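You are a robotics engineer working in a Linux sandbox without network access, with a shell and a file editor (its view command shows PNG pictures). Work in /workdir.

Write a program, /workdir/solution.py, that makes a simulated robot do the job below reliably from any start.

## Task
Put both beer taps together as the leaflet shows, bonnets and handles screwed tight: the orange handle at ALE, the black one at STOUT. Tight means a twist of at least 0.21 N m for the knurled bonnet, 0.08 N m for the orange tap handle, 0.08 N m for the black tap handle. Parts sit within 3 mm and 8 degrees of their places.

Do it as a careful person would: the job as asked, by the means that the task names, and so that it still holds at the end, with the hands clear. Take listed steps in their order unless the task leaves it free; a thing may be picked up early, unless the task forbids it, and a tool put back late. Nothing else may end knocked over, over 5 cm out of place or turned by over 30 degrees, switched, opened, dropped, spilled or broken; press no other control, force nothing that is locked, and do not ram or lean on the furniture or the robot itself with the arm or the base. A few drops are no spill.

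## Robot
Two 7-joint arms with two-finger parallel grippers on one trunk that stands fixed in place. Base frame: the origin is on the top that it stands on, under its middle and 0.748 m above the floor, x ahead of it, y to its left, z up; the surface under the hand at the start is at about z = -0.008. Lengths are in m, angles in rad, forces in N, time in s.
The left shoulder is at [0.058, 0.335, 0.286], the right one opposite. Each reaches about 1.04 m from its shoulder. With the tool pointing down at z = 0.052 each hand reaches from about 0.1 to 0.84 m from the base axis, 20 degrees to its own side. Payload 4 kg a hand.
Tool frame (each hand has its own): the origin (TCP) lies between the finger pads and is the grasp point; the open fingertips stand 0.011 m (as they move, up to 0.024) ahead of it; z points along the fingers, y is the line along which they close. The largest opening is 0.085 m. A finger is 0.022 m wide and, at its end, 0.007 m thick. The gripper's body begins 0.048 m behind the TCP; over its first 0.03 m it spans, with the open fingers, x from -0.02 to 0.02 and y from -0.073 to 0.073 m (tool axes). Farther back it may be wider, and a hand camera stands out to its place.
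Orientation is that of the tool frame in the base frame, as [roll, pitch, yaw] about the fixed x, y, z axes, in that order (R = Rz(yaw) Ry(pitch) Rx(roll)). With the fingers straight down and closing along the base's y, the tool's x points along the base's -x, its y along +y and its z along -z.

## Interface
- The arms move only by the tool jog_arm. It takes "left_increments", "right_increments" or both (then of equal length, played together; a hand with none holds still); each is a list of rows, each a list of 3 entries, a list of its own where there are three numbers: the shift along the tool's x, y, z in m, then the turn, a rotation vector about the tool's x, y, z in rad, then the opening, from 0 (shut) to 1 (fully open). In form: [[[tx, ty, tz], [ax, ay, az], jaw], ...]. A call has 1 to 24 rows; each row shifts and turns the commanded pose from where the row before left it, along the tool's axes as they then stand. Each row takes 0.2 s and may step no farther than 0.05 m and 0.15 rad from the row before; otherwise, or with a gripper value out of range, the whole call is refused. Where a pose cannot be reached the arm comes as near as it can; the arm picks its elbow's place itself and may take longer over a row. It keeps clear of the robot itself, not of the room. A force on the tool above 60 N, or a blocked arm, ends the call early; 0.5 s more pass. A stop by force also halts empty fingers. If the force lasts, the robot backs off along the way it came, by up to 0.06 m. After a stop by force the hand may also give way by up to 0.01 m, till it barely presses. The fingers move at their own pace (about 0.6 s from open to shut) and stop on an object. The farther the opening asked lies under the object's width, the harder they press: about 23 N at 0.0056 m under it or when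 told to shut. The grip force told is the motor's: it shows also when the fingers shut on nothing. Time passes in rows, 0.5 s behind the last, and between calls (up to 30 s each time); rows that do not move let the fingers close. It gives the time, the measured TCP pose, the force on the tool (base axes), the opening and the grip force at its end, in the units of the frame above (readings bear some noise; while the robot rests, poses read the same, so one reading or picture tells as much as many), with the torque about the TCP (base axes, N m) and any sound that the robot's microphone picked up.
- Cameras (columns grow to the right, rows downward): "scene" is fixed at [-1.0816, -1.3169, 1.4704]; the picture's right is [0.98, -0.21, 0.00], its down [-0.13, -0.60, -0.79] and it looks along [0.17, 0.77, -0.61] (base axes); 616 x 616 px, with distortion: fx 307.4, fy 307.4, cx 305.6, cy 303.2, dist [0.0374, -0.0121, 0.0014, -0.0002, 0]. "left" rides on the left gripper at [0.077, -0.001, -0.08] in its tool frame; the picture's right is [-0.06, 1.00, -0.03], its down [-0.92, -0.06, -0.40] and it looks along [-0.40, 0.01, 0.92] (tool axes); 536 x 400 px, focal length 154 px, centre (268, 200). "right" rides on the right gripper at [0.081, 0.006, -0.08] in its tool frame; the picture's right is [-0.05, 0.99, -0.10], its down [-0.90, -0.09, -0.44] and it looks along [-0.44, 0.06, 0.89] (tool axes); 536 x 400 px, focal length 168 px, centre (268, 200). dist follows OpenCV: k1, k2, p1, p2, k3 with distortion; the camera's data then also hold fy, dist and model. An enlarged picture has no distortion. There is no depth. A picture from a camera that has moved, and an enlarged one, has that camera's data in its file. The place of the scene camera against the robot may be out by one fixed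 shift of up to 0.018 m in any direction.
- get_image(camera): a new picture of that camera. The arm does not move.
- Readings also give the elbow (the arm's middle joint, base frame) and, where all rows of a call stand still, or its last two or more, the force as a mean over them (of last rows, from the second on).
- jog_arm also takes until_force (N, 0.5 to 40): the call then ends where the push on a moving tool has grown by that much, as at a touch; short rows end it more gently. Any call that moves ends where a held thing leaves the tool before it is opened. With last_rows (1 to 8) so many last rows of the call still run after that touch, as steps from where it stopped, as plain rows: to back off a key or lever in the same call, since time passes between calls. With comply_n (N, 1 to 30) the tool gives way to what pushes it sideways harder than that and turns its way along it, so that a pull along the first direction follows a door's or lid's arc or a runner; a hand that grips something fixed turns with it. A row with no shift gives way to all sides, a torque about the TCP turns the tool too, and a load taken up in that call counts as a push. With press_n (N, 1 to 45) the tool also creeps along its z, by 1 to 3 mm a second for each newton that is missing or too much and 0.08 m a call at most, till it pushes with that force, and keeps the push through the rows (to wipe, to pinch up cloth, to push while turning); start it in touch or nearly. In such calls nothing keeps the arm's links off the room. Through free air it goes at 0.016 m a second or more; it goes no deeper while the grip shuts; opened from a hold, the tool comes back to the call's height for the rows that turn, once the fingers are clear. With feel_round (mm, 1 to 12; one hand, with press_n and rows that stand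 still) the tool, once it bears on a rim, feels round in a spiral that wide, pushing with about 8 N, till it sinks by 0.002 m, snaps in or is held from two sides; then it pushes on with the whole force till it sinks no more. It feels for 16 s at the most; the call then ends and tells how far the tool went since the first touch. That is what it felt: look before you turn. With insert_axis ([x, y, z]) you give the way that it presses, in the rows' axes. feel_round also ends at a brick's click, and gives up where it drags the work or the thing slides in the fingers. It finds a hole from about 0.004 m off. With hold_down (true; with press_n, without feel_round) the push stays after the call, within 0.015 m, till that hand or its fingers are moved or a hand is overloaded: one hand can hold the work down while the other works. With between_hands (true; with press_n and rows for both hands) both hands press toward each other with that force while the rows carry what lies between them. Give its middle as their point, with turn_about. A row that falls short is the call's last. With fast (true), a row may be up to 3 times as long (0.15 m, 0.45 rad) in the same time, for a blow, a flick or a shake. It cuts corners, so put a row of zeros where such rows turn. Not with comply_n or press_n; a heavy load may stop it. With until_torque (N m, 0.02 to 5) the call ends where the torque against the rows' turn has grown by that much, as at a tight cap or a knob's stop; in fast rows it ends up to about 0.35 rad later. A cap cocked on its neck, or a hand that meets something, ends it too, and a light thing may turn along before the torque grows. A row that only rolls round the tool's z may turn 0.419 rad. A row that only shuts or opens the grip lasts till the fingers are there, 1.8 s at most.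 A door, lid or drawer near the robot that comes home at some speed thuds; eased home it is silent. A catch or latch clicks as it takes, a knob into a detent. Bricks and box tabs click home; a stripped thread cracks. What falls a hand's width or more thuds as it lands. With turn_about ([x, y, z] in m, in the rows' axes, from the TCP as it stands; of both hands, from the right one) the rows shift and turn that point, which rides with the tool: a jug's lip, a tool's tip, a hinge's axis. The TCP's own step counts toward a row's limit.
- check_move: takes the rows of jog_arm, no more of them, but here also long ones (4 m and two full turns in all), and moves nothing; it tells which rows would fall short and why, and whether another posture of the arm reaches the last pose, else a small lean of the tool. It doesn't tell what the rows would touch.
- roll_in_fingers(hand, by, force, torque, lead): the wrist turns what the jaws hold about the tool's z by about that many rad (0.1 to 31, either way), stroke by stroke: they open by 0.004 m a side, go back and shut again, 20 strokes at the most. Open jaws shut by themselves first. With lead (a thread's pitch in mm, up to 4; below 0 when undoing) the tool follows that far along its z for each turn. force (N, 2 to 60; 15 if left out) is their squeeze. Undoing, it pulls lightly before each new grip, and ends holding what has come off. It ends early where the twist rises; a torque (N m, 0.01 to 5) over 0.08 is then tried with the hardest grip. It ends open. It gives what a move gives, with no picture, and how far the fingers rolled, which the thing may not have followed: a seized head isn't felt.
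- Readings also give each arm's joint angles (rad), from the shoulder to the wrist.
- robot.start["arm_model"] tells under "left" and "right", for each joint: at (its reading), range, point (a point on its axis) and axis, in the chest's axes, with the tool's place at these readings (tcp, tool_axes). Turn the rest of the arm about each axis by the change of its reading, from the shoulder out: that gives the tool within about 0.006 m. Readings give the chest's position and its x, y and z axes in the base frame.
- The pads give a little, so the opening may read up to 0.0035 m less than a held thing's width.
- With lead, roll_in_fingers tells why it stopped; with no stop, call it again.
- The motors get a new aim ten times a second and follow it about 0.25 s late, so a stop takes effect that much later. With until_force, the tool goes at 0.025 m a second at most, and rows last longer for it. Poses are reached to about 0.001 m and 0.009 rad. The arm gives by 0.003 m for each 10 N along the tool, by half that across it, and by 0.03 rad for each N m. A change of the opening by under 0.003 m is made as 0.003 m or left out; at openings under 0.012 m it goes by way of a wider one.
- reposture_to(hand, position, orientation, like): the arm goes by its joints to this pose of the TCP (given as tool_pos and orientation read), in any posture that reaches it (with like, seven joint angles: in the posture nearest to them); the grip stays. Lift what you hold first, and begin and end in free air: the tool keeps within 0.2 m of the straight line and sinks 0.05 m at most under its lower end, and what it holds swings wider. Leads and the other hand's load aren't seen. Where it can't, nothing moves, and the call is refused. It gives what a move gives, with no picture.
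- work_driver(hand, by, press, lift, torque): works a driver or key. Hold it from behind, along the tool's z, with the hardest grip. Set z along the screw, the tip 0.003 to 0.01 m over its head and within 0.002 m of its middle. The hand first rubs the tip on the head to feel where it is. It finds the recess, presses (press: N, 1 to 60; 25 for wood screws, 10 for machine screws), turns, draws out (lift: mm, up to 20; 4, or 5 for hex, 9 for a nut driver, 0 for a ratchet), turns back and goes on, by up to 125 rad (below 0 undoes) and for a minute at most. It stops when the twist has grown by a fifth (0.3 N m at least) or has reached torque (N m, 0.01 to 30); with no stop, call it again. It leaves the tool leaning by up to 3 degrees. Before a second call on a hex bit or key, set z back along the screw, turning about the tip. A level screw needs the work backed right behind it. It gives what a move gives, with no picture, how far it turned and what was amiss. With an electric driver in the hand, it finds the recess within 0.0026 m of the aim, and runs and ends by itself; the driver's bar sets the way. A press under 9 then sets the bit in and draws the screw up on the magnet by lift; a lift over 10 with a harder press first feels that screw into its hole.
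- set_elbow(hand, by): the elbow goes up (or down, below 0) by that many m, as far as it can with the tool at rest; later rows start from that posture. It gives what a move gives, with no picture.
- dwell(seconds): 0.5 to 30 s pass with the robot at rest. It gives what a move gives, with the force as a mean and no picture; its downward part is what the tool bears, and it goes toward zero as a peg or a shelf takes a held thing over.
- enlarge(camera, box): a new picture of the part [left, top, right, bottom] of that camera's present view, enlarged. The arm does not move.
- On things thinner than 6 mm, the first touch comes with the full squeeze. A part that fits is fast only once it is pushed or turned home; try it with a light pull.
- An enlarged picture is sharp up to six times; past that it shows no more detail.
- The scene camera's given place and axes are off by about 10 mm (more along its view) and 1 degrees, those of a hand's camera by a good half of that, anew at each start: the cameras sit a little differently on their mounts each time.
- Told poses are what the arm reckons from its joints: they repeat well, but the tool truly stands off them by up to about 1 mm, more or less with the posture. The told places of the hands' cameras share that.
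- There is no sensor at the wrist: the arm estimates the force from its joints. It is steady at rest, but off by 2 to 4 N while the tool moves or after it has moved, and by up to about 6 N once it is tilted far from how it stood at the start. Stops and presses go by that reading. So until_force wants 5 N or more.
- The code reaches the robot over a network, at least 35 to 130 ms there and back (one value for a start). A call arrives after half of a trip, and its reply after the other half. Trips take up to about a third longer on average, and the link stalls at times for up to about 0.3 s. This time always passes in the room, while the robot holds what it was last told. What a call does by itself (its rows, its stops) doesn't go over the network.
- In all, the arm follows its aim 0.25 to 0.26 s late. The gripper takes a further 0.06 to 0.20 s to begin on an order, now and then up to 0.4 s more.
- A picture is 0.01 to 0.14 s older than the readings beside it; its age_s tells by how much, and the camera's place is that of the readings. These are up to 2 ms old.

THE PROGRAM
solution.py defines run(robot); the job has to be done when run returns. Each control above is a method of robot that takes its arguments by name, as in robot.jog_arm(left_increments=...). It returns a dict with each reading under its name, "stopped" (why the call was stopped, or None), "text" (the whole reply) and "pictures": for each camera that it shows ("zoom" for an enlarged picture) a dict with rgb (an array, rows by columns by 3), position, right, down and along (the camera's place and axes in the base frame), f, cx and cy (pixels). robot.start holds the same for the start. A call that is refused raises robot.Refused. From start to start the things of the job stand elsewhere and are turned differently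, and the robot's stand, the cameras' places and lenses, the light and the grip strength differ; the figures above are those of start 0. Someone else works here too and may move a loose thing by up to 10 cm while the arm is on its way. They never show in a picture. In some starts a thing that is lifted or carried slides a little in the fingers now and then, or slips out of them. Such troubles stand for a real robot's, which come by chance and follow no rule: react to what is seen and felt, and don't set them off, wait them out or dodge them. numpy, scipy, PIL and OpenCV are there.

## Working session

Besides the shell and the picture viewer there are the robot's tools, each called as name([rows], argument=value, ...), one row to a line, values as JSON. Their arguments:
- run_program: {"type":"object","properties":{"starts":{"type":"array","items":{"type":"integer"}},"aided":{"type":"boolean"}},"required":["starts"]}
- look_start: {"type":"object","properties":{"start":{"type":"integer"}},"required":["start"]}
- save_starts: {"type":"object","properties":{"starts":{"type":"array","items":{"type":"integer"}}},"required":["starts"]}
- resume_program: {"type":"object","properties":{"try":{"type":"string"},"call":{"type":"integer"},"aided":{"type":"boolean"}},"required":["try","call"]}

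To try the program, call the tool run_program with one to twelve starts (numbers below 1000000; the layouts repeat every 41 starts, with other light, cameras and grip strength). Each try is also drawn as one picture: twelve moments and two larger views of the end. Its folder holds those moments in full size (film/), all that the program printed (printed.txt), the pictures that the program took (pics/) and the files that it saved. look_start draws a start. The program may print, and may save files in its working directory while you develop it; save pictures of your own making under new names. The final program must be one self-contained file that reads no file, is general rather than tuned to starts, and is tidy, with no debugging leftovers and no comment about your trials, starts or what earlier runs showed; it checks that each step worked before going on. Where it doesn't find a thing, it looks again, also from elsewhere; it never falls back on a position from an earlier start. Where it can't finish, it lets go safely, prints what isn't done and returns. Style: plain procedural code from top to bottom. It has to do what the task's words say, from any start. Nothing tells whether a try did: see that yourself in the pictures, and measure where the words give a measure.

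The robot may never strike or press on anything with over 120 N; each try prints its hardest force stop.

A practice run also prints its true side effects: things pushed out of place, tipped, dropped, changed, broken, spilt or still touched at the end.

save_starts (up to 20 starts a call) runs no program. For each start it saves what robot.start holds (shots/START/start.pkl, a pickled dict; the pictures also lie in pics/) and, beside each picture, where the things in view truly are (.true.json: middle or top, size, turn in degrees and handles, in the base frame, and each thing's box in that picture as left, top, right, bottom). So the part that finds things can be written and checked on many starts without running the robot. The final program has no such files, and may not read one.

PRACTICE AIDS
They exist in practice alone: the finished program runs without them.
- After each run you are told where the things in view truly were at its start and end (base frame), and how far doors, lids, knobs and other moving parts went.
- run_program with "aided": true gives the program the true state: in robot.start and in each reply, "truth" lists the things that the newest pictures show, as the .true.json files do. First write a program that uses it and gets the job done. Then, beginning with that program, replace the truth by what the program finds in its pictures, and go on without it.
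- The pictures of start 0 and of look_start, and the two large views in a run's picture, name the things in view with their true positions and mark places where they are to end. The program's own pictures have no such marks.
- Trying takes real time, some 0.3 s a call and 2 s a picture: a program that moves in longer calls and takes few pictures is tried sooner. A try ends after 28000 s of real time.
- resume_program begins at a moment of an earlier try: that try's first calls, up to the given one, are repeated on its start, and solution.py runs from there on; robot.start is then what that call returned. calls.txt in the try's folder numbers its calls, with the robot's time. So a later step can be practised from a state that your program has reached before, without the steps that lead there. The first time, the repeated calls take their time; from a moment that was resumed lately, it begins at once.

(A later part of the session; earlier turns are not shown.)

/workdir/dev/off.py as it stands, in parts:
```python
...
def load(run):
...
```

run_program(starts=[410,411,413,414,415,416,417,419,421,422,423,424])

```text
start 410: the program ran to its end; ended at 1879 s after 1708 calls; force stops 0; side effects: none; picture: runs/056_start410/film.png
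truly, at the start (base frame, m): tap lever middle [0.409, 0.261, 0.029], turned 68.0 degrees; bearing washer middle [0.357, 0.292, 0.02], turned -117.0 degrees; brass collar middle [0.294, 0.327, -0.003], turned 1.0 degrees; tap lever middle [0.374, -0.293, 0.029], turned 78.0 degrees; bearing washer middle [0.317, -0.271, 0.02], turned -116.0 degrees; brass collar middle [0.344, -0.057, -0.003], turned -145.0 degrees; knurled bonnet middle [0.185, 0.22, 0.0], turned -23.0 degrees; orange tap handle middle [0.503, -0.368, 0.004], turned -4.0 degrees; knurled bonnet middle [0.151, -0.272, 0.0], turned -36.0 degrees; black tap handle middle [0.444, 0.143, 0.004], turned -170.0 degrees; tap leaflet middle [0.571, -0.06, 0.126], turned -97.0 degrees; drying board middle [0.364, 0.23, 0.007], turned -112.0 degrees; drying board middle [0.335, -0.331, 0.007], turned -102.0 degrees
truly, at the end (base frame, m): brass collar middle [0.263, 0.001, 0.095], turned -14.0 degrees; tap lever middle [0.263, 0.001, 0.085], turned 85.0 degrees; bearing washer middle [0.254, -0.114, 0.084], turned -87.0 degrees; knurled bonnet middle [0.263, 0.001, 0.081], turned -169.0 degrees; orange tap handle middle [0.152, 0.175, 0.004], turned 47.0 degrees; knurled bonnet middle [0.254, -0.115, 0.081], turned 39.0 degrees; black tap handle middle [0.444, 0.143, 0.004], turned -170.0 degrees; drying board middle [0.364, 0.23, 0.007], turned -112.0 degrees
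The bonnet has slipped out of the left hand.
The collar has slipped out of the right hand.
The orange handle has slipped out of the right hand.
RuntimeError: too many attempts

start 411: the program ran to its end; ended at 1244 s after 630 calls; force stops 0; side effects: none; picture: runs/056_start411/film.png
truly, at the start (base frame, m): brass collar middle [0.316, -0.096, 0.001], turned 175.0 degrees; tap lever middle [0.297, -0.249, 0.035], turned 97.0 degrees; bearing washer middle [0.233, -0.246, 0.026], turned -83.0 degrees; orange tap handle middle [0.39, -0.272, 0.009], turned -138.0 degrees; knurled bonnet middle [0.224, -0.194, 0.01], turned 64.0 degrees; black tap handle middle [0.165, 0.061, 0.009], turned 94.0 degrees; tap leaflet middle [0.537, -0.114, 0.125], turned -94.0 degrees; drying board middle [0.271, -0.3, 0.012], turned -83.0 degrees
truly, at the end (base frame, m): tap lever middle [0.214, -0.157, 0.095], turned 92.0 degrees; bearing washer middle [0.201, -0.034, 0.094], turned -76.0 degrees; brass collar middle [0.214, -0.156, 0.106], turned 40.0 degrees; orange tap handle middle [0.201, -0.035, 0.167], turned -75.0 degrees; knurled bonnet middle [0.214, -0.157, 0.091], turned -15.0 degrees; black tap handle middle [0.214, -0.157, 0.167], turned -110.0 degrees; drying board middle [0.11, 0.172, 0.012], turned -100.0 degrees
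ALE is put together.
  The bonnet is tight: it bore 0.35 N m.
  The orange handle is tight: it bore 0.15 N m.
STOUT is put together.
  The bonnet is tight: it bore 0.40 N m.
  The black handle is tight: it bore 0.22 N m.

start 413: the program ran to its end; ended at 1266 s after 625 calls; force stops 0; side effects: none; picture: runs/056_start413/film.png
truly, at the start (base frame, m): tap lever middle [0.368, 0.217, 0.026], turned 91.0 degrees; bearing washer middle [0.312, 0.225, 0.018], turned -95.0 degrees; brass collar middle [0.401, -0.16, -0.004], turned -138.0 degrees; tap lever middle [0.214, -0.318, 0.026], turned 87.0 degrees; brass collar middle [0.394, -0.324, -0.004], turned -101.0 degrees; knurled bonnet middle [0.204, 0.11, -0.001], turned 133.0 degrees; orange tap handle middle [0.33, -0.362, 0.003], turned 7.0 degrees; knurled bonnet middle [0.265, -0.187, -0.001], turned -48.0 degrees; black tap handle middle [0.376, 0.058, 0.003], turned 121.0 degrees; tap leaflet middle [0.589, -0.041, 0.133], turned -85.0 degrees; drying board middle [0.341, 0.174, 0.005], turned -89.0 degrees; drying board middle [0.183, -0.357, 0.005], turned -95.0 degrees
truly, at the end (base frame, m): brass collar middle [0.289, -0.12, 0.088], turned -124.0 degrees; tap lever middle [0.289, -0.12, 0.079], turned 83.0 degrees; bearing washer middle [0.289, -0.12, 0.078], turned -95.0 degrees; brass collar middle [0.295, -0.012, 0.088], turned -44.0 degrees; knurled bonnet middle [0.294, -0.012, 0.075], turned -106.0 degrees; orange tap handle middle [0.295, -0.012, 0.143], turned 5.0 degrees; knurled bonnet middle [0.289, -0.12, 0.075], turned 97.0 degrees; black tap handle middle [0.289, -0.12, 0.143], turned -146.0 degrees; tap leaflet middle [0.589, -0.041, 0.133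], turned -85.0 degrees; drying board middle [0.183, -0.357, 0.005], turned -95.0 degrees
ALE is put together.
  The bonnet is tight: it bore 0.26 N m.
  The orange handle is tight: it bore 0.17 N m.
STOUT is put together.
  The bonnet is tight: it bore 0.26 N m.
  The black handle is tight: it bore 0.22 N m.

start 414: the program ran to its end; ended at 1122 s after 569 calls; force stops 0; side effects: none; picture: runs/056_start414/film.png
truly, at the start (base frame, m): tap lever middle [0.352, 0.292, 0.025], turned -47.0 degrees; bearing washer middle [0.308, 0.256, 0.017], turned 122.0 degrees; brass collar middle [0.282, 0.029, 0.0], turned -162.0 degrees; tap lever middle [0.306, -0.183, 0.025], turned 112.0 degrees; bearing washer middle [0.251, -0.196, 0.017], turned -51.0 degrees; brass collar middle [0.416, -0.212, -0.005], turned 17.0 degrees; knurled bonnet middle [0.358, 0.228, 0.015], turned 152.0 degrees; orange tap handle middle [0.369, -0.321, 0.011], turned -28.0 degrees; knurled bonnet middle [0.277, -0.298, 0.015], turned -67.0 degrees; black tap handle middle [0.448, 0.201, 0.013], turned -13.0 degrees; tap leaflet middle [0.549, -0.059, 0.115], turned -81.0 degrees; drying board middle [0.364, 0.243, 0.004], turned -42.0 degrees; drying board middle [0.296, -0.232, 0.004], turned -68.0 degrees
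truly, at the end (base frame, m): brass collar middle [0.321, -0.018, 0.086], turned -110.0 degrees; tap lever middle [0.317, 0.09, 0.078], turned 89.0 degrees; bearing washer middle [0.317, 0.09, 0.076], turned -37.0 degrees; brass collar middle [0.317, 0.09, 0.086], turned 50.0 degrees; knurled bonnet middle [0.316, 0.09, 0.074], turned 77.0 degrees; orange tap handle middle [0.317, 0.09, 0.141], turned -154.0 degrees; knurled bonnet middle [0.321, -0.017, 0.074], turned -132.0 degrees; black tap handle middle [0.321, -0.018, 0.141], turned 118.0 degrees; drying board middle [0.296, -0.232, 0.004], turned -67.0 degrees; tap leaflet middle [0.549, -0.059, 0.115], turned -81.0 degrees
ALE is put together.
  The bonnet is tight: it bore 0.25 N m.
  The orange handle is tight: it bore 0.14 N m.
STOUT is put together.
  The bonnet is tight: it bore 0.37 N m.
  The black handle is tight: it bore 0.13 N m.

start 415: the program ran to its end; ended at 1319 s after 672 calls; force stops 0; side effects: none; picture: runs/056_start415/film.png
truly, at the start (base frame, m): tap lever middle [0.339, 0.38, 0.028], turned 111.0 degrees; bearing washer middle [0.278, 0.367, 0.019], turned 94.0 degrees; brass collar middle [0.272, 0.222, -0.005], turned 35.0 degrees; tap lever middle [0.321, -0.155, 0.028], turned 103.0 degrees; bearing washer middle [0.259, -0.159, 0.019], turned -92.0 degrees; brass collar middle [0.207, -0.035, -0.005], turned -36.0 degrees; knurled bonnet middle [0.157, 0.309, -0.001], turned 6.0 degrees; orange tap handle middle [0.289, -0.335, 0.002], turned -98.0 degrees; knurled bonnet middle [0.23, -0.27, -0.001], turned -55.0 degrees; black tap handle middle [0.367, 0.281, 0.021], turned 55.0 degrees; drying board middle [0.327, 0.326, 0.005],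 turned -69.0 degrees; tap leaflet middle [0.579, 0.0, 0.124], turned -72.0 degrees; drying board middle [0.302, -0.207, 0.005], turned -77.0 degrees
truly, at the end (base frame, m): brass collar middle [0.316, -0.011, 0.097], turned 19.0 degrees; tap lever middle [0.305, 0.108, 0.087], turned 91.0 degrees; bearing washer middle [0.305, 0.108, 0.085], turned -46.0 degrees; brass collar middle [0.305, 0.108, 0.097], turned 4.0 degrees; knurled bonnet middle [0.316, -0.011, 0.083], turned -129.0 degrees; orange tap handle middle [0.305, 0.108, 0.157], turned -117.0 degrees; knurled bonnet middle [0.305, 0.108, 0.083], turned -39.0 degrees; black tap handle middle [0.316, -0.011, 0.157], turned 123.0 degrees; drying board middle [0.302, -0.207, 0.005], turned -77.0 degrees
The bonnet has slipped out of the right hand.
The orange handle has slipped out of the right hand.
ALE is put together.
  The bonnet is tight: it bore 0.26 N m.
  The orange handle is tight: it bore 0.18 N m.
STOUT is put together.
  The bonnet is tight: it bore 0.32 N m.
  The black handle is tight: it bore 0.17 N m.

start 416: the program ran to its end; ended at 1228 s after 595 calls; force stops 0; side effects: none; picture: runs/056_start416/film.png
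truly, at the start (base frame, m): tap lever middle [0.303, 0.216, 0.03], turned 80.0 degrees; bearing washer middle [0.241, 0.237, 0.021], turned 82.0 degrees; tap lever middle [0.336, -0.288, 0.03], turned 81.0 degrees; bearing washer middle [0.274, -0.268, 0.021], turned -96.0 degrees; brass collar middle [0.199, -0.437, -0.004], turned 179.0 degrees; knurled bonnet middle [0.283, 0.289, 0.0], turned -60.0 degrees; orange tap handle middle [0.423, -0.381, 0.004], turned 174.0 degrees; knurled bonnet middle [0.273, -0.218, 0.0], turned -115.0 degrees; black tap handle middle [0.35, 0.104, 0.013], turned -83.0 degrees; tap leaflet middle [0.54, -0.081, 0.124], turned -88.0 degrees; drying board middle [0.297, -0.331, 0.007], turned -99.0 degrees; drying board middle [0.263, 0.173, 0.007], turned -100.0 degrees
truly, at the end (base frame, m): brass collar middle [0.232, -0.018, 0.102], turned -31.0 degrees; tap lever middle [0.232, -0.019, 0.091], turned 90.0 degrees; bearing washer middle [0.233, -0.019, 0.09], turned -82.0 degrees; brass collar middle [0.241, -0.142, 0.102], turned -147.0 degrees; knurled bonnet middle [0.232, -0.019, 0.087], turned 65.0 degrees; orange tap handle middle [0.232, -0.019, 0.164], turned -179.0 degrees; knurled bonnet middle [0.241, -0.142, 0.087], turned 55.0 degrees; black tap handle middle [0.241, -0.143, 0.164], turned -120.0 degrees; tap leaflet middle [0.54, -0.081, 0.124], turned -88.0 degrees; drying board middle [0.297, -0.331, 0.007], turned -99.0 degrees
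ALE is put together.
  The bonnet is tight: it bore 0.31 N m.
  The orange handle is tight: it bore 0.28 N m.
STOUT is put together.
  The bonnet is tight: it bore 0.35 N m.
  The black handle is tight: it bore 0.20 N m.

start 417: the program ran to its end; ended at 1558 s after 854 calls; force stops 0; side effects: none; picture: runs/056_start417/film.png
truly, at the start (base frame, m): tap lever middle [0.27, 0.297, 0.034], turned -75.0 degrees; bearing washer middle [0.207, 0.295, 0.025], turned 101.0 degrees; brass collar middle [0.187, -0.044, 0.001], turned 89.0 degrees; tap lever middle [0.323, -0.213, 0.034], turned 95.0 degrees; bearing washer middle [0.261, -0.209, 0.025], turned 84.0 degrees; brass collar middle [0.39, -0.247, 0.001], turned -54.0 degrees; orange tap handle middle [0.245, -0.397, 0.008], turned -101.0 degrees; knurled bonnet middle [0.193, -0.335, 0.004], turned -119.0 degrees; black tap handle middle [0.411, 0.149, 0.008], turned -96.0 degrees; tap leaflet middle [0.603, -0.112, 0.134], turned -87.0 degrees; drying board middle [0.297, -0.262, 0.011], turned -85.0 degrees; drying board middle [0.248, 0.246, 0.011], turned -79.0 degrees
truly, at the end (base frame, m): brass collar middle [0.32, 0.046, 0.102], turned 122.0 degrees; tap lever middle [0.307, -0.072, 0.092], turned -100.0 degrees; bearing washer middle [0.319, 0.046, 0.091], turned 113.0 degrees; brass collar middle [0.307, -0.072, 0.102], turned -21.0 degrees; knurled bonnet middle [0.307, -0.072, 0.088], turned 142.0 degrees; orange tap handle middle [0.319, 0.046, 0.162], turned 118.0 degrees; knurled bonnet middle [0.32, 0.046, 0.088], turned -140.0 degrees; black tap handle middle [0.307, -0.072, 0.162], turned 50.0 degrees; drying board middle [0.297, -0.262, 0.011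], turned -85.0 degrees; tap leaflet middle [0.603, -0.112, 0.134], turned -87.0 degrees
The lever has slipped out of the right hand.
The bonnet has slipped out of the right hand.
ALE is put together.
  The bonnet is tight: it bore 0.30 N m.
  The orange handle is tight: it bore 0.20 N m.
STOUT is put together.
  The bonnet is tight: it bore 0.27 N m.
  The black handle is tight: it bore 0.20 N m.

start 419: the program ran to its end; ended at 1265 s after 601 calls; force stops 0; side effects: none; picture: runs/056_start419/film.png
truly, at the start (base frame, m): tap lever middle [0.252, 0.222, 0.036], turned 88.0 degrees; bearing washer middle [0.191, 0.235, 0.027], turned 70.0 degrees; brass collar middle [0.243, 0.338, 0.003], turned -93.0 degrees; tap lever middle [0.339, -0.227, 0.036], turned 80.0 degrees; bearing washer middle [0.281, -0.207, 0.027], turned 74.0 degrees; brass collar middle [0.375, -0.096, 0.003], turned 122.0 degrees; knurled bonnet middle [0.175, 0.192, 0.025], turned -28.0 degrees; orange tap handle middle [0.383, -0.407, 0.01], turned -4.0 degrees; knurled bonnet middle [0.197, -0.355, 0.007], turned 162.0 degrees; black tap handle middle [0.376, 0.155, 0.011], turned 60.0 degrees; tap leaflet middle [0.565, -0.049, 0.135], turned -82.0 degrees; drying board middle [0.22, 0.178, 0.014], turned -92.0 degrees; drying board middle [0.302, -0.267, 0.014], turned -100.0 degrees
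truly, at the end (base frame, m): brass collar middle [0.272, -0.098, 0.103], turned -128.0 degrees; tap lever middle [0.265, 0.019, 0.094], turned 90.0 degrees; bearing washer middle [0.272, -0.099, 0.092], turned 87.0 degrees; brass collar middle [0.265, 0.019, 0.103], turned 143.0 degrees; knurled bonnet middle [0.265, 0.019, 0.09], turned -25.0 degrees; orange tap handle middle [0.265, 0.019, 0.163], turned -142.0 degrees; knurled bonnet middle [0.272, -0.098, 0.09], turned 160.0 degrees; black tap handle middle [0.272, -0.098, 0.163], turned 129.0 degrees; drying board middle [0.302, -0.267, 0.014], turned -100.0 degrees; tap leaflet middle [0.565, -0.049, 0.135], turned -82.0 degrees
ALE is put together.
  The bonnet is tight: it bore 0.36 N m.
  The orange handle is tight: it bore 0.16 N m.
STOUT is put together.
  The bonnet is tight: it bore 0.37 N m.
  The black handle is tight: it bore 0.17 N m.

start 421: the program ran to its end; ended at 1134 s after 596 calls; force stops 0; side effects: none; picture: runs/056_start421/film.png
truly, at the start (base frame, m): tap lever middle [0.325, 0.304, 0.029], turned 59.0 degrees; bearing washer middle [0.281, 0.342, 0.021], turned 60.0 degrees; brass collar middle [0.164, 0.322, -0.002], turned -58.0 degrees; tap lever middle [0.391, -0.138, 0.029], turned 94.0 degrees; bearing washer middle [0.332, -0.134, 0.021], turned -89.0 degrees; brass collar middle [0.188, -0.113, -0.002], turned -161.0 degrees; knurled bonnet middle [0.224, 0.24, 0.019], turned -29.0 degrees; orange tap handle middle [0.414, -0.326, 0.005], turned -6.0 degrees; knurled bonnet middle [0.237, -0.279, 0.001], turned 178.0 degrees; black tap handle middle [0.331, 0.169, 0.005], turned 104.0 degrees; drying board middle [0.366, -0.185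, 0.008], turned -85.0 degrees; tap leaflet middle [0.607, 0.108, 0.136], turned -79.0 degrees; drying board middle [0.278, 0.281, 0.008], turned -121.0 degrees
truly, at the end (base frame, m): brass collar middle [0.308, -0.033, 0.093], turned -96.0 degrees; tap lever middle [0.296, 0.078, 0.084], turned 93.0 degrees; bearing washer middle [0.296, 0.079, 0.083], turned -44.0 degrees; brass collar middle [0.296, 0.079, 0.093], turned -135.0 degrees; knurled bonnet middle [0.295, 0.078, 0.08], turned 123.0 degrees; orange tap handle middle [0.296, 0.078, 0.15], turned -97.0 degrees; knurled bonnet middle [0.308, -0.033, 0.08], turned -17.0 degrees; black tap handle middle [0.308, -0.033, 0.15], turned -39.0 degrees; drying board middle [0.366, -0.185, 0.008], turned -85.0 degrees
ALE is put together.
  The bonnet is tight: it bore 0.39 N m.
  The orange handle is tight: it bore 0.15 N m.
STOUT is put together.
  The bonnet is tight: it bore 0.32 N m.
  The black handle is tight: it bore 0.14 N m.

start 422: the program ran to its end; ended at 1379 s after 684 calls; force stops 0; side effects: none; picture: runs/056_start422/film.png
truly, at the start (base frame, m): tap lever middle [0.304, 0.372, 0.029], turned 83.0 degrees; bearing washer middle [0.246, 0.388, 0.021], turned 67.0 degrees; brass collar middle [0.264, 0.016, 0.003], turned 149.0 degrees; tap lever middle [0.43, -0.187, 0.029], turned 82.0 degrees; bearing washer middle [0.373, -0.169, 0.021], turned 81.0 degrees; brass collar middle [0.405, -0.113, -0.002], turned 35.0 degrees; knurled bonnet middle [0.208, 0.168, 0.001], turned 53.0 degrees; orange tap handle middle [0.425, -0.362, 0.013], turned -141.0 degrees; knurled bonnet middle [0.23, -0.198, 0.001], turned 83.0 degrees; black tap handle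 middle [0.275, 0.204, 0.004], turned -43.0 degrees; drying board middle [0.394, -0.227, 0.008], turned -98.0 degrees; tap leaflet middle [0.612, 0.132, 0.116], turned -79.0 degrees; drying board middle [0.269, 0.331, 0.008], turned -97.0 degrees
truly, at the end (base frame, m): brass collar middle [0.301, -0.011, 0.095], turned 76.0 degrees; tap lever middle [0.287, 0.103, 0.085], turned 93.0 degrees; bearing washer middle [0.288, 0.103, 0.084], turned 103.0 degrees; brass collar middle [0.288, 0.103, 0.095], turned 39.0 degrees; knurled bonnet middle [0.301, -0.01, 0.082], turned -139.0 degrees; orange tap handle middle [0.287, 0.103, 0.153], turned -17.0 degrees; knurled bonnet middle [0.287, 0.103, 0.082], turned -125.0 degrees; black tap handle middle [0.301, -0.01, 0.153], turned -29.0 degrees; drying board middle [0.269, 0.331, 0.008], turned -97.0 degrees; tap leaflet middle [0.612, 0.132, 0.116], turned -79.0 degrees
The lever has slipped out of the left hand.
The collar has slipped out of the right hand.
ALE is put together.
  The bonnet is tight: it bore 0.37 N m.
  The orange handle is tight: it bore 0.13 N m.
STOUT is put together.
  The bonnet is tight: it bore 0.27 N m.
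  The black handle is tight: it bore 0.17 N m.

start 423: the program ran to its end; ended at 1234 s after 656 calls; force stops 0; side effects: none; picture: runs/056_start423/film.png
truly, at the start (base frame, m): tap lever middle [0.308, 0.244, 0.026], turned 97.0 degrees; bearing washer middle [0.251, 0.247, 0.018], turned 108.0 degrees; brass collar middle [0.219, 0.127, -0.004], turned -20.0 degrees; tap lever middle [0.41, -0.205, 0.026], turned 100.0 degrees; bearing washer middle [0.353, -0.205, 0.018], turned -93.0 degrees; brass collar middle [0.228, -0.303, -0.004], turned 123.0 degrees; knurled bonnet middle [0.332, 0.15, 0.016], turned 33.0 degrees; orange tap handle middle [0.437, -0.388, 0.002], turned -57.0 degrees; knurled bonnet middle [0.344, -0.311, 0.016], turned 71.0 degrees; black tap handle middle [0.423, 0.107, 0.002], turned 26.0 degrees; tap leaflet middle [0.618, -0.062, 0.128], turned -84.0 degrees; drying board middle [0.389, -0.251, 0.005], turned -80.0 degrees; drying board middle [0.285, 0.199, 0.005], turned -83.0 degrees
truly, at the end (base frame, m): brass collar middle [0.307, 0.01, 0.088], turned -23.0 degrees; tap lever middle [0.306, 0.01, 0.079], turned 93.0 degrees; bearing washer middle [0.306, 0.01, 0.078], turned -71.0 degrees; brass collar middle [0.319, -0.098, 0.088], turned 139.0 degrees; knurled bonnet middle [0.319, -0.098, 0.076], turned -77.0 degrees; orange tap handle middle [0.306, 0.01, 0.143], turned 108.0 degrees; knurled bonnet middle [0.306, 0.01, 0.076], turned 49.0 degrees; black tap handle middle [0.319, -0.098, 0.143], turned 65.0 degrees; drying board middle [0.389, -0.252, 0.005], turned -80.0 degrees; tap leaflet middle [0.618, -0.062, 0.128], turned -84.0 degrees
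ALE is put together.
  The bonnet is tight: it bore 0.26 N m.
  The orange handle is tight: it bore 0.14 N m.
STOUT is put together.
  The bonnet is tight: it bore 0.27 N m.
  The black handle is tight: it bore 0.13 N m.

start 424: the program ran to its end; ended at 1323 s after 621 calls; force stops 0; side effects: none; picture: runs/056_start424/film.png
truly, at the start (base frame, m): tap lever middle [0.344, 0.337, 0.029], turned 91.0 degrees; bearing washer middle [0.288, 0.351, 0.021], turned -88.0 degrees; brass collar middle [0.147, -0.06, -0.002], turned -123.0 degrees; tap lever middle [0.283, -0.165, 0.029], turned 87.0 degrees; bearing washer middle [0.227, -0.152, 0.021], turned -84.0 degrees; brass collar middle [0.276, -0.216, 0.015], turned -124.0 degrees; knurled bonnet middle [0.158, 0.315, 0.002], turned 5.0 degrees; orange tap handle middle [0.285, -0.331, 0.013], turned -152.0 degrees; knurled bonnet middle [0.151, -0.294, 0.002], turned 72.0 degrees; black tap handle middle [0.384, 0.154, 0.005], turned 128.0 degrees; drying board middle [0.252, -0.206, 0.008], turned -93.0 degrees; tap leaflet middle [0.533, 0.145, 0.131], turned -84.0 degrees; drying board middle [0.313, 0.297, 0.008], turned -94.0 degrees
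truly, at the end (base frame, m): brass collar middle [0.241, 0.109, 0.092], turned -86.0 degrees; tap lever middle [0.241, 0.11, 0.083], turned 84.0 degrees; bearing washer middle [0.241, 0.109, 0.082], turned -60.0 degrees; brass collar middle [0.237, -0.001, 0.092], turned -124.0 degrees; knurled bonnet middle [0.241, 0.11, 0.08], turned 2.0 degrees; orange tap handle middle [0.241, 0.11, 0.149], turned 116.0 degrees; knurled bonnet middle [0.237, -0.001, 0.08], turned -55.0 degrees; black tap handle middle [0.238, -0.001, 0.148], turned 75.0 degrees; drying board middle [0.252, -0.206, 0.008], turned -93.0 degrees
ALE is put together.
  The bonnet is tight: it bore 0.37 N m.
  The orange handle is tight: it bore 0.14 N m.
STOUT is put together.
  The bonnet is tight: it bore 0.38 N m.
  The black handle is tight: it bore 0.13 N m.
```

```bash
cd /workdir; awk '/INSTALL ALE orange/{p=1} p' runs/056_start410/log.txt | grep -v "\]   \. \|^      " | cut -c1-200 | head -90
```

```text
[762 1168 cpu198] CHECKPOINT 762 INSTALL ALE orange handle
[762 1168 cpu199] > plan_pick  -> right <orange handle p [ 503.4 -367.1    3.4] z [0.074 0.996 0.045] yaw 175.7 size 0.995 score 0.65 seen 2.2> <grip p [ 502. -380.   20.] z [ 0.    0.04 -1.  ] gap 34
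[762 1168 cpu199] > plan_pick  -> right <orange handle p [ 503.4 -367.1    3.4] z [0.074 0.996 0.045] yaw 175.7 size 0.995 score 0.65 seen 2.2> <grip p [ 502. -380.   20.] z [ 0.    0.04 -1.  ] gap 34
[766 1174 cpu199]   REFUSED reposture_to {'hand': 'left', 'position': [0.31, 0.33, 0.7], 'like': [-0.0, -0.402, -0.0, 1.075, 0.0, 1.683, 0.0], 'orientation': [3.142, -0.785, 0.0]} it found no way ther
[767 1174 cpu199]   check left hand would fall short: row 5, 6, 7, 8, 9, 10 (row 5: joint 1, 3 at its end (1 is at the shoulder); short by 0.011 m and 0.017 rad; another posture of the arm reaches the
[768 1174 cpu199]   check left hand would fall short: row 5, 6, 7, 8, 9, 10 (row 5: joint 1, 3 at its end (1 is at the shoulder); short by 0.01 m and 0.017 rad; another posture of the arm reaches the 
[769 1174 cpu199]   check left hand would fall short: row 7, 8, 9, 10, 11 (row 7: joint 1, 3 at its end (1 is at the shoulder); short by 0.03 m and 0.07 rad; another posture of the arm reaches the las
[769 1174 cpu199] > NO TRAVEL reposture left [0.33 0.22 0.39] [0.31 0.33 0.7 ] [ 0.7071  0.     -0.7071]
[776 1183 cpu199] > inspect  right <orange handle p [ 503.  -367.1    4.7] z [0.076 0.996 0.04 ] yaw 175.7 size 0.995 score 0.65 seen 2.2> -> True 
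[776 1183 cpu200] > plan_pick  -> right <orange handle p [ 503.  -367.1    4.7] z [0.076 0.996 0.04 ] yaw 175.7 size 0.995 score 0.65 seen 2.2> <grip p [ 502. -380.   21.] z [ 0.    0.04 -1.  ] gap 34
[779 1185 cpu200]   REFUSED reposture_to {'hand': 'left', 'position': [0.31, 0.33, 0.7], 'like': [-0.0, -0.402, -0.0, 1.075, 0.0, 1.683, 0.0], 'orientation': [3.142, -0.785, 0.0]} it found no way ther
[780 1185 cpu200]   check left hand would fall short: row 5, 6, 7, 8, 9, 10 (row 5: joint 1, 3 at its end (1 is at the shoulder); short by 0.011 m and 0.017 rad; another posture of the arm reaches the
[781 1185 cpu200]   check left hand would fall short: row 5, 6, 7, 8, 9, 10 (row 5: joint 1, 3 at its end (1 is at the shoulder); short by 0.01 m and 0.017 rad; another posture of the arm reaches the 
[782 1185 cpu200]   check left hand would fall short: row 7, 8, 9, 10, 11 (row 7: joint 1, 3 at its end (1 is at the shoulder); short by 0.03 m and 0.07 rad; another posture of the arm reaches the las
[782 1185 cpu200] > NO TRAVEL reposture left [0.33 0.22 0.39] [0.31 0.33 0.7 ] [ 0.7071  0.     -0.7071]
[785 1191 cpu200]    fit grasp orange handle moved [0.5 0.3 0. ] turn [ 0.  -0.1 -0.1] score 0.50 seen 1.00
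[790 1198 cpu200] > grasp  -> True 
[792 1200 cpu201] > fit_load  -> <orange handle p [ 502.4 -367.8   59.8] z [0.071 0.997 0.038] yaw 175.9 size 0.994 score 0.54 seen 0.9> moved [0.2 0.2 0.5] turn 0
[792 1200 cpu201] > pick  -> True 
[795 1203 cpu201]   REFUSED reposture_to {'hand': 'left', 'position': [0.31, 0.33, 0.7], 'like': [-0.0, -0.402, -0.0, 1.075, 0.0, 1.683, 0.0], 'orientation': [3.142, -0.785, 0.0]} it found no way ther
[796 1203 cpu201]   check left hand would fall short: row 5, 6, 7, 8, 9, 10 (row 5: joint 1, 3 at its end (1 is at the shoulder); short by 0.011 m and 0.017 rad; another posture of the arm reaches the
[797 1203 cpu201]   check left hand would fall short: row 5, 6, 7, 8, 9, 10 (row 5: joint 1, 3 at its end (1 is at the shoulder); short by 0.01 m and 0.017 rad; another posture of the arm reaches the 
[798 1203 cpu201]   check left hand would fall short: row 7, 8, 9, 10, 11 (row 7: joint 1, 3 at its end (1 is at the shoulder); short by 0.03 m and 0.07 rad; another posture of the arm reaches the las
[798 1203 cpu201] > NO TRAVEL reposture left [0.33 0.22 0.39] [0.31 0.33 0.7 ] [ 0.7071  0.     -0.7071]
[802 1208 cpu202] > fit_load  -> <orange handle p [331.4   0.4 380.6] z [0.008 0.707 0.707] yaw 179.6 size 0.997 score 0.53 seen 0.9> moved [-0.1  0.2 -0.4] turn 0
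[803 1208 cpu202]   check left hand would fall short: row 5, 6, 7, 8, 9, 10, 11 (row 5: joint 1, 3 at its end (1 is at the shoulder); short by 0.008 m and 0.052 rad; another posture of the arm reaches
[804 1208 cpu202]   check left hand would fall short: row 5, 6, 7, 8, 9, 10, 11 (row 5: joint 1, 3 at its end (1 is at the shoulder); short by 0.005 m and 0.035 rad; another posture of the arm reaches
[805 1208 cpu202]   check left hand would fall short: row 9, 10, 11, 12 (row 9: joint 1, 3 at its end (1 is at the shoulder); short by 0.018 m and 0.087 rad; another posture of the arm reaches the las
[805 1208 cpu202] > NO TRAVEL grasp left [0.33 0.22 0.39] [0.3318 0.0729 0.4531] [-0.0082 -0.7075 -0.7067]
[805 1208 cpu202] > grasp  -> False 
[808 1211 cpu202]   REFUSED reposture_to {'hand': 'left', 'position': [0.31, 0.33, 0.7], 'like': [-0.0, -0.402, -0.0, 1.075, 0.0, 1.683, 0.0], 'orientation': [3.142, -0.785, 0.0]} it found no way ther
[809 1211 cpu202]   check left hand would fall short: row 5, 6, 7, 8, 9, 10 (row 5: joint 1, 3 at its end (1 is at the shoulder); short by 0.011 m and 0.017 rad; another posture of the arm reaches the
[810 1211 cpu202]   check left hand would fall short: row 5, 6, 7, 8, 9, 10 (row 5: joint 1, 3 at its end (1 is at the shoulder); short by 0.01 m and 0.017 rad; another posture of the arm reaches the 
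[811 1211 cpu202]   check left hand would fall short: row 7, 8, 9, 10, 11 (row 7: joint 1, 3 at its end (1 is at the shoulder); short by 0.03 m and 0.07 rad; another posture of the arm reaches the las
[811 1211 cpu202] > NO TRAVEL reposture left [0.33 0.22 0.39] [0.31 0.33 0.7 ] [ 0.7071  0.     -0.7071]
[814 1214 cpu203] > fit_load  -> <orange handle p [302.    0.4 460.8] z [-0.001  0.707  0.707] yaw -180.0 size 0.998 score 0.54 seen 0.9> moved [-0.  -0.3 -0.7] turn 0
[815 1214 cpu203]   check left hand would fall short: row 5, 6, 7, 8, 9, 10 (row 5: joint 1, 3 at its end (1 is at the shoulder); short by 0.017 m and 0.087 rad; another posture of the arm reaches the
[816 1214 cpu203]   check left hand would fall short: row 5, 6, 7, 8, 9, 10 (row 5: joint 1, 3 at its end (1 is at the shoulder); short by 0.008 m and 0.052 rad; another posture of the arm reaches the
[817 1214 cpu203]   check left hand would fall short: row 8, 9, 10, 11 (row 8: joint 1, 3 at its end (1 is at the shoulder); short by 0.007 m and 0.035 rad; another posture of the arm reaches the last
[817 1214 cpu203] > NO TRAVEL grasp left [0.33 0.22 0.39] [0.302  0.0729 0.5333] [ 0.0013 -0.7069 -0.7073]
[817 1214 cpu203] > grasp  -> False 
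[820 1216 cpu203]   REFUSED reposture_to {'hand': 'left', 'position': [0.31, 0.33, 0.7], 'like': [-0.0, -0.402, -0.0, 1.075, 0.0, 1.683, 0.0], 'orientation': [3.142, -0.785, 0.0]} it found no way ther
[821 1216 cpu203]   check left hand would fall short: row 5, 6, 7, 8, 9, 10 (row 5: joint 1, 3 at its end (1 is at the shoulder); short by 0.011 m and 0.017 rad; another posture of the arm reaches the
[822 1216 cpu203]   check left hand would fall short: row 5, 6, 7, 8, 9, 10 (row 5: joint 1, 3 at its end (1 is at the shoulder); short by 0.01 m and 0.017 rad; another posture of the arm reaches the 
[823 1216 cpu203]   check left hand would fall short: row 7, 8, 9, 10, 11 (row 7: joint 1, 3 at its end (1 is at the shoulder); short by 0.03 m and 0.07 rad; another posture of the arm reaches the las
[823 1216 cpu203] > NO TRAVEL reposture left [0.33 0.22 0.39] [0.31 0.33 0.7 ] [ 0.7071  0.     -0.7071]
[826 1219 cpu204] > fit_load  -> <orange handle p [361.4   0.2 520.5] z [0.004 0.709 0.705] yaw 179.6 size 0.995 score 0.52 seen 0.9> moved [0.3 0.2 0.3] turn 0
[827 1219 cpu204]   check left hand would fall short: row 5, 6, 7, 8, 9, 10 (row 5: joint 1, 3 at its end (1 is at the shoulder); short by 0.033 m and 0.122 rad; another posture of the arm reaches the
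[828 1219 cpu204]   check left hand would fall short: row 5, 6, 7, 8, 9, 10 (row 5: joint 1, 3 at its end (1 is at the shoulder); short by 0.022 m and 0.087 rad; another posture of the arm reaches the
[829 1219 cpu204]   check left hand would fall short: row 8, 9, 10, 11 (row 8: joint 1, 3 at its end (1 is at the shoulder); short by 0.012 m and 0.052 rad; another posture of the arm reaches the last
[829 1219 cpu204] > NO TRAVEL grasp left [0.33 0.22 0.39] [0.3616 0.0728 0.5928] [-0.004  -0.7093 -0.7049]
[829 1219 cpu204] > grasp  -> False 
[829 1219 cpu204] > hand_over  right ALE -> False 
[832 1222 cpu204]   REFUSED reposture_to {'hand': 'left', 'position': [0.31, 0.33, 0.7], 'like': [-0.0, -0.402, -0.0, 1.075, 0.0, 1.683, 0.0], 'orientation': [3.142, -0.785, 0.0]} it found no way ther
[833 1222 cpu204]   check left hand would fall short: row 5, 6, 7, 8, 9, 10 (row 5: joint 1, 3 at its end (1 is at the shoulder); short by 0.011 m and 0.017 rad; another posture of the arm reaches the
[834 1222 cpu204]   check left hand would fall short: row 5, 6, 7, 8, 9, 10 (row 5: joint 1, 3 at its end (1 is at the shoulder); short by 0.01 m and 0.017 rad; another posture of the arm reaches the 
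[835 1222 cpu204]   check left hand would fall short: row 7, 8, 9, 10, 11 (row 7: joint 1, 3 at its end (1 is at the shoulder); short by 0.03 m and 0.07 rad; another posture of the arm reaches the las
[835 1222 cpu204] > NO TRAVEL reposture left [0.33 0.22 0.39] [0.31 0.33 0.7 ] [ 0.7071  0.     -0.7071]
[840 1232 cpu204] > lay_down  right -> None 
[843 1234 cpu204]   REFUSED reposture_to {'hand': 'left', 'position': [0.31, 0.33, 0.7], 'like': [-0.0, -0.402, -0.0, 1.075, 0.0, 1.683, 0.0], 'orientation': [3.142, -0.785, 0.0]} it found no way ther
[844 1234 cpu204]   check left hand would fall short: row 6, 7, 8, 9, 10 (row 6: joint 1, 3 at its end (1 is at the shoulder); short by 0.039 m and 0.105 rad; another posture of the arm reaches the la
[845 1234 cpu204]   check left hand would fall short: row 6, 7, 8, 9, 10 (row 6: joint 1, 3 at its end (1 is at the shoulder); short by 0.04 m and 0.105 rad; another posture of the arm reaches the las
[846 1234 cpu204]   check left hand would fall short: row 7, 8, 9, 10, 11 (row 7: joint 1, 3 at its end (1 is at the shoulder); short by 0.028 m and 0.07 rad; another posture of the arm reaches the la
[846 1234 cpu204] > NO TRAVEL reposture left [0.33 0.22 0.39] [0.31 0.33 0.7 ] [ 0.7071  0.     -0.7071]
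[865 1245 cpu213] > find_parts  [3] -> None 
[865 1245 cpu213] > tidy_up  right -> None 
[865 1245 cpu213] > plan_pick  -> right <orange handle p [154.6 175.    4.3] z [-0.803  0.595  0.042] yaw -126.5 size 0.995 score 0.62 seen 5.3> <grip p [165. 168.  21.] z [-0.03  0.02 -1.  ] gap 34 c
[865 1245 cpu213] > plan_pick  -> right <orange handle p [154.6 175.    4.3] z [-0.803  0.595  0.042] yaw -126.5 size 0.995 score 0.62 seen 5.3> <grip p [165. 168.  21.] z [-0.03  0.02 -1.  ] gap 34 c
[868 1255 cpu213]   REFUSED reposture_to {'hand': 'left', 'position': [0.31, 0.33, 0.7], 'like': [-0.0, -0.402, -0.0, 1.075, 0.0, 1.683, 0.0], 'orientation': [3.142, -0.785, 0.0]} it found no way ther
[869 1255 cpu213]   check left hand would fall short: row 6, 7, 8, 9, 10 (row 6: joint 1, 3 at its end (1 is at the shoulder); short by 0.039 m and 0.105 rad; another posture of the arm reaches the la
[870 1255 cpu213]   check left hand would fall short: row 6, 7, 8, 9, 10 (row 6: joint 1, 3 at its end (1 is at the shoulder); short by 0.04 m and 0.105 rad; another posture of the arm reaches the las
[871 1255 cpu213]   check left hand would fall short: row 7, 8, 9, 10, 11 (row 7: joint 1, 3 at its end (1 is at the shoulder); short by 0.028 m and 0.07 rad; another posture of the arm reaches the la
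[871 1255 cpu213] > NO TRAVEL reposture left [0.33 0.22 0.39] [0.31 0.33 0.7 ] [ 0.7071  0.     -0.7071]
[878 1261 cpu213] > inspect  right <orange handle p [154.3 175.5   4.8] z [-0.801  0.597  0.036] yaw -126.7 size 0.995 score 0.62 seen 5.3> -> True 
[878 1261 cpu214] > plan_pick  -> right <orange handle p [154.3 175.5   4.8] z [-0.801  0.597  0.036] yaw -126.7 size 0.995 score 0.62 seen 5.3> <grip p [164. 168.  21.] z [-0.03  0.02 -1.  ] gap 34 c
[881 1263 cpu214]   REFUSED reposture_to {'hand': 'left', 'position': [0.31, 0.33, 0.7], 'like': [-0.0, -0.402, -0.0, 1.075, 0.0, 1.683, 0.0], 'orientation': [3.142, -0.785, 0.0]} it found no way ther
[882 1263 cpu214]   check left hand would fall short: row 6, 7, 8, 9, 10 (row 6: joint 1, 3 at its end (1 is at the shoulder); short by 0.039 m and 0.105 rad; another posture of the arm reaches the la
[883 1263 cpu214]   check left hand would fall short: row 6, 7, 8, 9, 10 (row 6: joint 1, 3 at its end (1 is at the shoulder); short by 0.04 m and 0.105 rad; another posture of the arm reaches the las
[884 1263 cpu214]   check left hand would fall short: row 7, 8, 9, 10, 11 (row 7: joint 1, 3 at its end (1 is at the shoulder); short by 0.028 m and 0.07 rad; another posture of the arm reaches the la
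[884 1263 cpu214] > NO TRAVEL reposture left [0.33 0.22 0.39] [0.31 0.33 0.7 ] [ 0.7071  0.     -0.7071]
[887 1268 cpu214]    fit grasp orange handle moved [0.4 0.  0. ] turn [-0.   0.7 -0.1] score 0.68 seen 1.00
[892 1275 cpu214] > grasp  -> True 
[894 1277 cpu214] > fit_load  -> <orange handle p [154.7 175.7  60.6] z [-0.81   0.584  0.056] yaw -125.8 size 0.996 score 0.63 seen 1.0> moved [-0.3  0.3 -0.2] turn 1
[894 1277 cpu214] > pick  -> True 
[897 1279 cpu214]   REFUSED reposture_to {'hand': 'left', 'position': [0.31, 0.33, 0.7], 'like': [-0.0, -0.402, -0.0, 1.075, 0.0, 1.683, 0.0], 'orientation': [3.142, -0.785, 0.0]} it found no way ther
[898 1279 cpu214]   check left hand would fall short: row 6, 7, 8, 9, 10 (row 6: joint 1, 3 at its end (1 is at the shoulder); short by 0.039 m and 0.105 rad; another posture of the arm reaches the la
[899 1279 cpu214]   check left hand would fall short: row 6, 7, 8, 9, 10 (row 6: joint 1, 3 at its end (1 is at the shoulder); short by 0.04 m and 0.105 rad; another posture of the arm reaches the las
[900 1279 cpu214]   check left hand would fall short: row 7, 8, 9, 10, 11 (row 7: joint 1, 3 at its end (1 is at the shoulder); short by 0.028 m and 0.07 rad; another posture of the arm reaches the la
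[900 1279 cpu214] > NO TRAVEL reposture left [0.33 0.22 0.39] [0.31 0.33 0.7 ] [ 0.7071  0.     -0.7071]
[904 1284 cpu215] > fit_load  -> <orange handle p [331.9  -0.6 378.5] z [-0.003  0.71   0.704] yaw -179.8 size 0.995 score 0.60 seen 1.0> moved [ 0.2 -0.5  0.3] turn 1
```

```bash
cd /workdir; grep -m1 "REFUSED" runs/056_start410/log.txt | cut -c1-600; grep -n "left" runs/056_start410/log.txt | awk -F'[][ ]' '$2<770' | grep -E "el[0-9]{2} |set_elbow|REFUSED|check|reposture" | tail -40 | sed -E "s/'(like|orientation)': \[[^]]*\]//g; s/ F \[.*(el[0-9]+)/ \1/" | cut -c1-260; python3 - <<'E'
import sys; sys.path.insert(0,'/workdir/dev')
from off import *
for f in sorted(glob.glob('runs/056_start410/state*.pkl'),key=lambda f:int(f.split('state')[-1][:-4])):
    j=pickle.load(open(f,'rb'));print(f[18:],j.reading['left_joint angles'],j.reading['left_elbow'],j.reading['left_tool_pos'])
s=pickle.load(open('shots/0/start.pkl','rb'))
print([j['range'] for j in s['arm_model']['left']['joints']] if 'joints' in s['arm_model']['left'] else s['arm_model']['left'])
E
grep -c REFUSED runs/0[3-5]*/log.txt | grep -v ":0"
```

```text
[642 1016 cpu156]   REFUSED reposture_to {'hand': 'left', 'position': [0.31, 0.33, 0.7], 'like': [-0.0, -0.402, -0.0, 1.075, 0.0, 1.683, 0.0], 'orientation': [3.142, -0.785, 0.0]} it found no way there; nothing moved
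449:[515 851 cpu88]   . reposture_to {'hand': 'left', 'position': [0.33, 0.22, 0.39], , } p [0.3298, 0.2197, 0.3891] el0 | 
452:[529 861 cpu89]   . jog_arm {'left_increments': 10} p [0.1667, 0.3693, 0.3248] el10 | 
468:[534 890 cpu117]   . set_elbow {'hand': 'left', 'by': 0.1} p [0.1668, 0.3693, 0.3248] el10 | 
469:[536 895 cpu117]   . jog_arm {'left_increments': 22} p [-0.0788, 0.5352, 0.1375] el14 | 
470:[538 897 cpu117]   . set_elbow {'hand': 'left', 'by': 0.1} p [-0.0785, 0.5349, 0.1373] el5 | 
473:[548 907 cpu118]   . set_elbow {'hand': 'left', 'by': 0.1} p [-0.0249, 0.4796, 0.2231] el6 | 
475:[555 912 cpu118]   . set_elbow {'hand': 'left', 'by': 0.1} p [0.0073, 0.6968, 0.2223] el1 | 
495:[568 935 cpu133]   . set_elbow {'hand': 'left', 'by': 0.1} p [-0.176, 0.6233, 0.1198] el4 | 
497:[575 939 cpu133]   . set_elbow {'hand': 'left', 'by': 0.1} p [-0.201, 0.6665, 0.2226] el1 | 
498:[577 942 cpu133]   . jog_arm {'left_increments': 11} p [-0.0212, 0.4852, 0.2223] el10 | 
499:[582 944 cpu133]   . set_elbow {'hand': 'left', 'by': 0.1} p [-0.0214, 0.4853, 0.2223] el6 | 
520:[596 971 cpu148]   . set_elbow {'hand': 'left', 'by': 0.1} p [-0.1465, 0.6253, 0.1333] el1 | 
522:[604 976 cpu148]   . jog_arm {'left_increments': 10} p [0.0377, 0.5183, 0.222] el10 | 
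523:[609 977 cpu148]   . set_elbow {'hand': 'left', 'by': 0.1} p [0.0377, 0.5184, 0.222] el7 | 
527:[612 981 cpu148]   . set_elbow {'hand': 'left', 'by': 0.1} p [0.0061, 0.7186, 0.22] el4 | the left wrist leant on something, up to 59 N hardest press of base, trunk or arm so far: 53 N stops so far: 2 stopped (left hand): the arm was blocked (hand on somet
542:[619 994 cpu156]   . set_elbow {'hand': 'left', 'by': 0.1} p [-0.0603, 0.4925, 0.2227] el7 | hardest press of base, trunk or arm so far: 53 N stops so far: 2
547:[639 1012 cpu156]   . set_elbow {'hand': 'left', 'by': 0.1} p [0.1856, 0.2437, 0.3251] el7 | hardest press of base, trunk or arm so far: 53 N stops so far: 2
549:[642 1016 cpu156]   REFUSED reposture_to {'hand': 'left', 'position': [0.31, 0.33, 0.7], , } it found no way there; nothing moved
550:[643 1016 cpu156]   check left hand would fall short: row 5, 6, 7, 8, 9, 10 (row 5: joint 1, 3 at its end (1 is at the shoulder); short by 0.011 m and 0.017 rad; another posture of the arm reaches the last pose)
551:[644 1016 cpu156]   check left hand would fall short: row 5, 6, 7, 8, 9, 10 (row 5: joint 1, 3 at its end (1 is at the shoulder); short by 0.01 m and 0.017 rad; another posture of the arm reaches the last pose)
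552:[645 1016 cpu156]   check left hand would fall short: row 7, 8, 9, 10, 11 (row 7: joint 1, 3 at its end (1 is at the shoulder); short by 0.03 m and 0.07 rad; another posture of the arm reaches the last pose)
553:[645 1016 cpu156] > NO TRAVEL reposture left [0.33 0.22 0.39] [0.31 0.33 0.7 ] [ 0.7071  0.     -0.7071]
585:[682 1079 cpu185]   . jog_arm {'left_increments': 24} p [0.4323, 0.0274, 0.0769] el16 | hardest press of base, trunk or arm so far: 53 N stops so far: 2
586:[683 1080 cpu185]   . jog_arm {'left_increments': 2} p [0.4326, 0.0274, 0.0773] el16 | hardest press of base, trunk or arm so far: 53 N stops so far: 2
588:[685 1083 cpu185]   . jog_arm {'left_increments': 9, 'until_force': 8} p [0.4327, 0.0275, 0.021] el16 | hardest press of base, trunk or arm so far: 53 N stops so far: 2
589:[686 1084 cpu185]   . jog_arm {'left_increments': 2} p [0.4336, 0.0271, 0.021] el16 | hardest press of base, trunk or arm so far: 53 N stops so far: 2
590:[687 1085 cpu185]   . jog_arm {'left_increments': 2} p [0.4336, 0.0271, 0.0211] el16 | hardest press of base, trunk or arm so far: 53 N stops so far: 2
591:[688 1086 cpu185]   . jog_arm {'left_increments': 2} p [0.4326, 0.0274, 0.0209] el16 | hardest press of base, trunk or arm so far: 53 N stops so far: 2
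592:[689 1088 cpu185]   . jog_arm {'left_increments': 2} p [0.4326, 0.0274, 0.0209] el16 | hardest press of base, trunk or arm so far: 53 N stops so far: 2
594:[690 1090 cpu185]   . jog_arm {'left_increments': 9} p [0.4324, 0.0275, 0.0763] el16 | hardest press of base, trunk or arm so far: 53 N stops so far: 2
597:[692 1092 cpu185]   . set_elbow {'hand': 'left', 'by': 0.1} p [0.4325, 0.0272, 0.0766] el4 | hardest press of base, trunk or arm so far: 53 N stops so far: 2
650:[747 1150 cpu197]   . set_elbow {'hand': 'left', 'by': 0.1} p [0.4138, 0.021, 0.0729] el5 | hardest press of base, trunk or arm so far: 53 N stops so far: 2
662:[755 1162 cpu197]   . set_elbow {'hand': 'left', 'by': 0.1} p [0.2539, -0.1135, 0.1872] el4 | hardest press of base, trunk or arm so far: 53 N stops so far: 2
664:[759 1166 cpu198]   . set_elbow {'hand': 'left', 'by': 0.1} p [0.1724, -0.0914, 0.1909] el5 | hardest press of base, trunk or arm so far: 53 N stops so far: 2
670:[763 1171 cpu199]   . set_elbow {'hand': 'left', 'by': 0.1} p [0.3487, -0.0891, 0.1911] el2 | hardest press of base, trunk or arm so far: 53 N stops so far: 2
672:[766 1174 cpu199]   REFUSED reposture_to {'hand': 'left', 'position': [0.31, 0.33, 0.7], , } it found no way there; nothing moved
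673:[767 1174 cpu199]   check left hand would fall short: row 5, 6, 7, 8, 9, 10 (row 5: joint 1, 3 at its end (1 is at the shoulder); short by 0.011 m and 0.017 rad; another posture of the arm reaches the last pose)
674:[768 1174 cpu199]   check left hand would fall short: row 5, 6, 7, 8, 9, 10 (row 5: joint 1, 3 at its end (1 is at the shoulder); short by 0.01 m and 0.017 rad; another posture of the arm reaches the last pose)
675:[769 1174 cpu199]   check left hand would fall short: row 7, 8, 9, 10, 11 (row 7: joint 1, 3 at its end (1 is at the shoulder); short by 0.03 m and 0.07 rad; another posture of the arm reaches the last pose)
676:[769 1174 cpu199] > NO TRAVEL reposture left [0.33 0.22 0.39] [0.31 0.33 0.7 ] [ 0.7071  0.     -0.7071]
state106.pkl [0.005, -0.398, 0.01, 1.07, -0.005, 1.691, 0.003] [-0.103, 0.336, 0.674] [0.3102, 0.33, 0.6998]
state138.pkl [0.003, -0.398, 0.009, 1.07, -0.003, 1.691, 0.003] [-0.103, 0.336, 0.674] [0.3102, 0.33, 0.6998]
state170.pkl [1.436, 0.349, 0.253, 1.878, -0.108, 0.927, -1.834] [0.0848, 0.187, 0.6811] [0.1854, -0.0443, 0.1823]
state200.pkl [0.962, 0.417, -0.356, 1.801, 0.178, 0.956, -0.689] [0.161, 0.195, 0.6709] [0.2013, -0.0579, 0.1808]
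state230.pkl [0.005, -0.401, 0.005, 1.073, 0.0, 1.684, 0.0] [-0.104, 0.336, 0.6729] [0.3102, 0.3299, 0.7002]
state286.pkl [0.005, -0.401, 0.005, 1.073, 0.0, 1.684, 0.0] [-0.104, 0.336, 0.6729] [0.3103, 0.3298, 0.7001]
state417.pkl [-0.002, -0.401, 0.002, 1.073, 0.003, 1.684, 0.003] [-0.1051, 0.335, 0.6728] [0.3099, 0.3303, 0.7]
state492.pkl [-0.002, -0.401, 0.002, 1.073, 0.003, 1.684, 0.003] [-0.1051, 0.335, 0.6728] [0.3098, 0.3303, 0.7]
state762.pkl [-2.499, -0.606, 2.681, 1.473, 0.281, 1.129, 0.246] [0.24, 0.1741, 0.6329] [0.3488, -0.0892, 0.1912]
state1708.pkl [-3.032, 0.068, 2.964, 1.66, -0.01, 1.545, 0.099] [0.029, 0.3151, 0.7059] [0.3294, 0.2201, 0.3889]
{'at': [-0.47316, 0.55344, -1.18298, 1.39504, 0.50859, 1.52175, 2.46528], 'range': [[-3.05433, 3.05433], [-2.19911, 2.19911], [-3.05433, 3.05433], [0.03491, 2.53073], [-3.05433, 3.05433], [-2.04204, 2.04204], [-3.05433, 3.05433]], 'point': [[0.06, 0.33, -0.1283], [0.0576, 0.3348, 0.0], [0.1531, 0.3909, 0.179], [0.2481, 0.4368, 0.3611], [0.4071, 0.3021, 0.3544], [0.4896, 0.2357, 0.3494], [0.4897, 0.2353, 0.182]], 'axis': [[0.0, 0.0, -1.0], [-0.4557, 0.8901, 0.0], [0.4678, 0.2395, 0.8507], [0.5287, 0.6955, -0.4866], [0.7791, -0.6251, -0.0469], [0.6258, 0.78, -0.0002], [0.0015, -0.0015, -1.0]], 'slides': [False, False, False, False, False, False, False], 'tcp': [0.4899, 0.2351, 0.0399], 'tool_axes': [[-1.0, -0.0001, -0.0015], [-0.0001, 1.0, -0.0015], [0.0015, -0.0015, -1.0]]}
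runs/039_start12/log.txt:1
runs/040_start21/log.txt:1
runs/056_start410/log.txt:67
```

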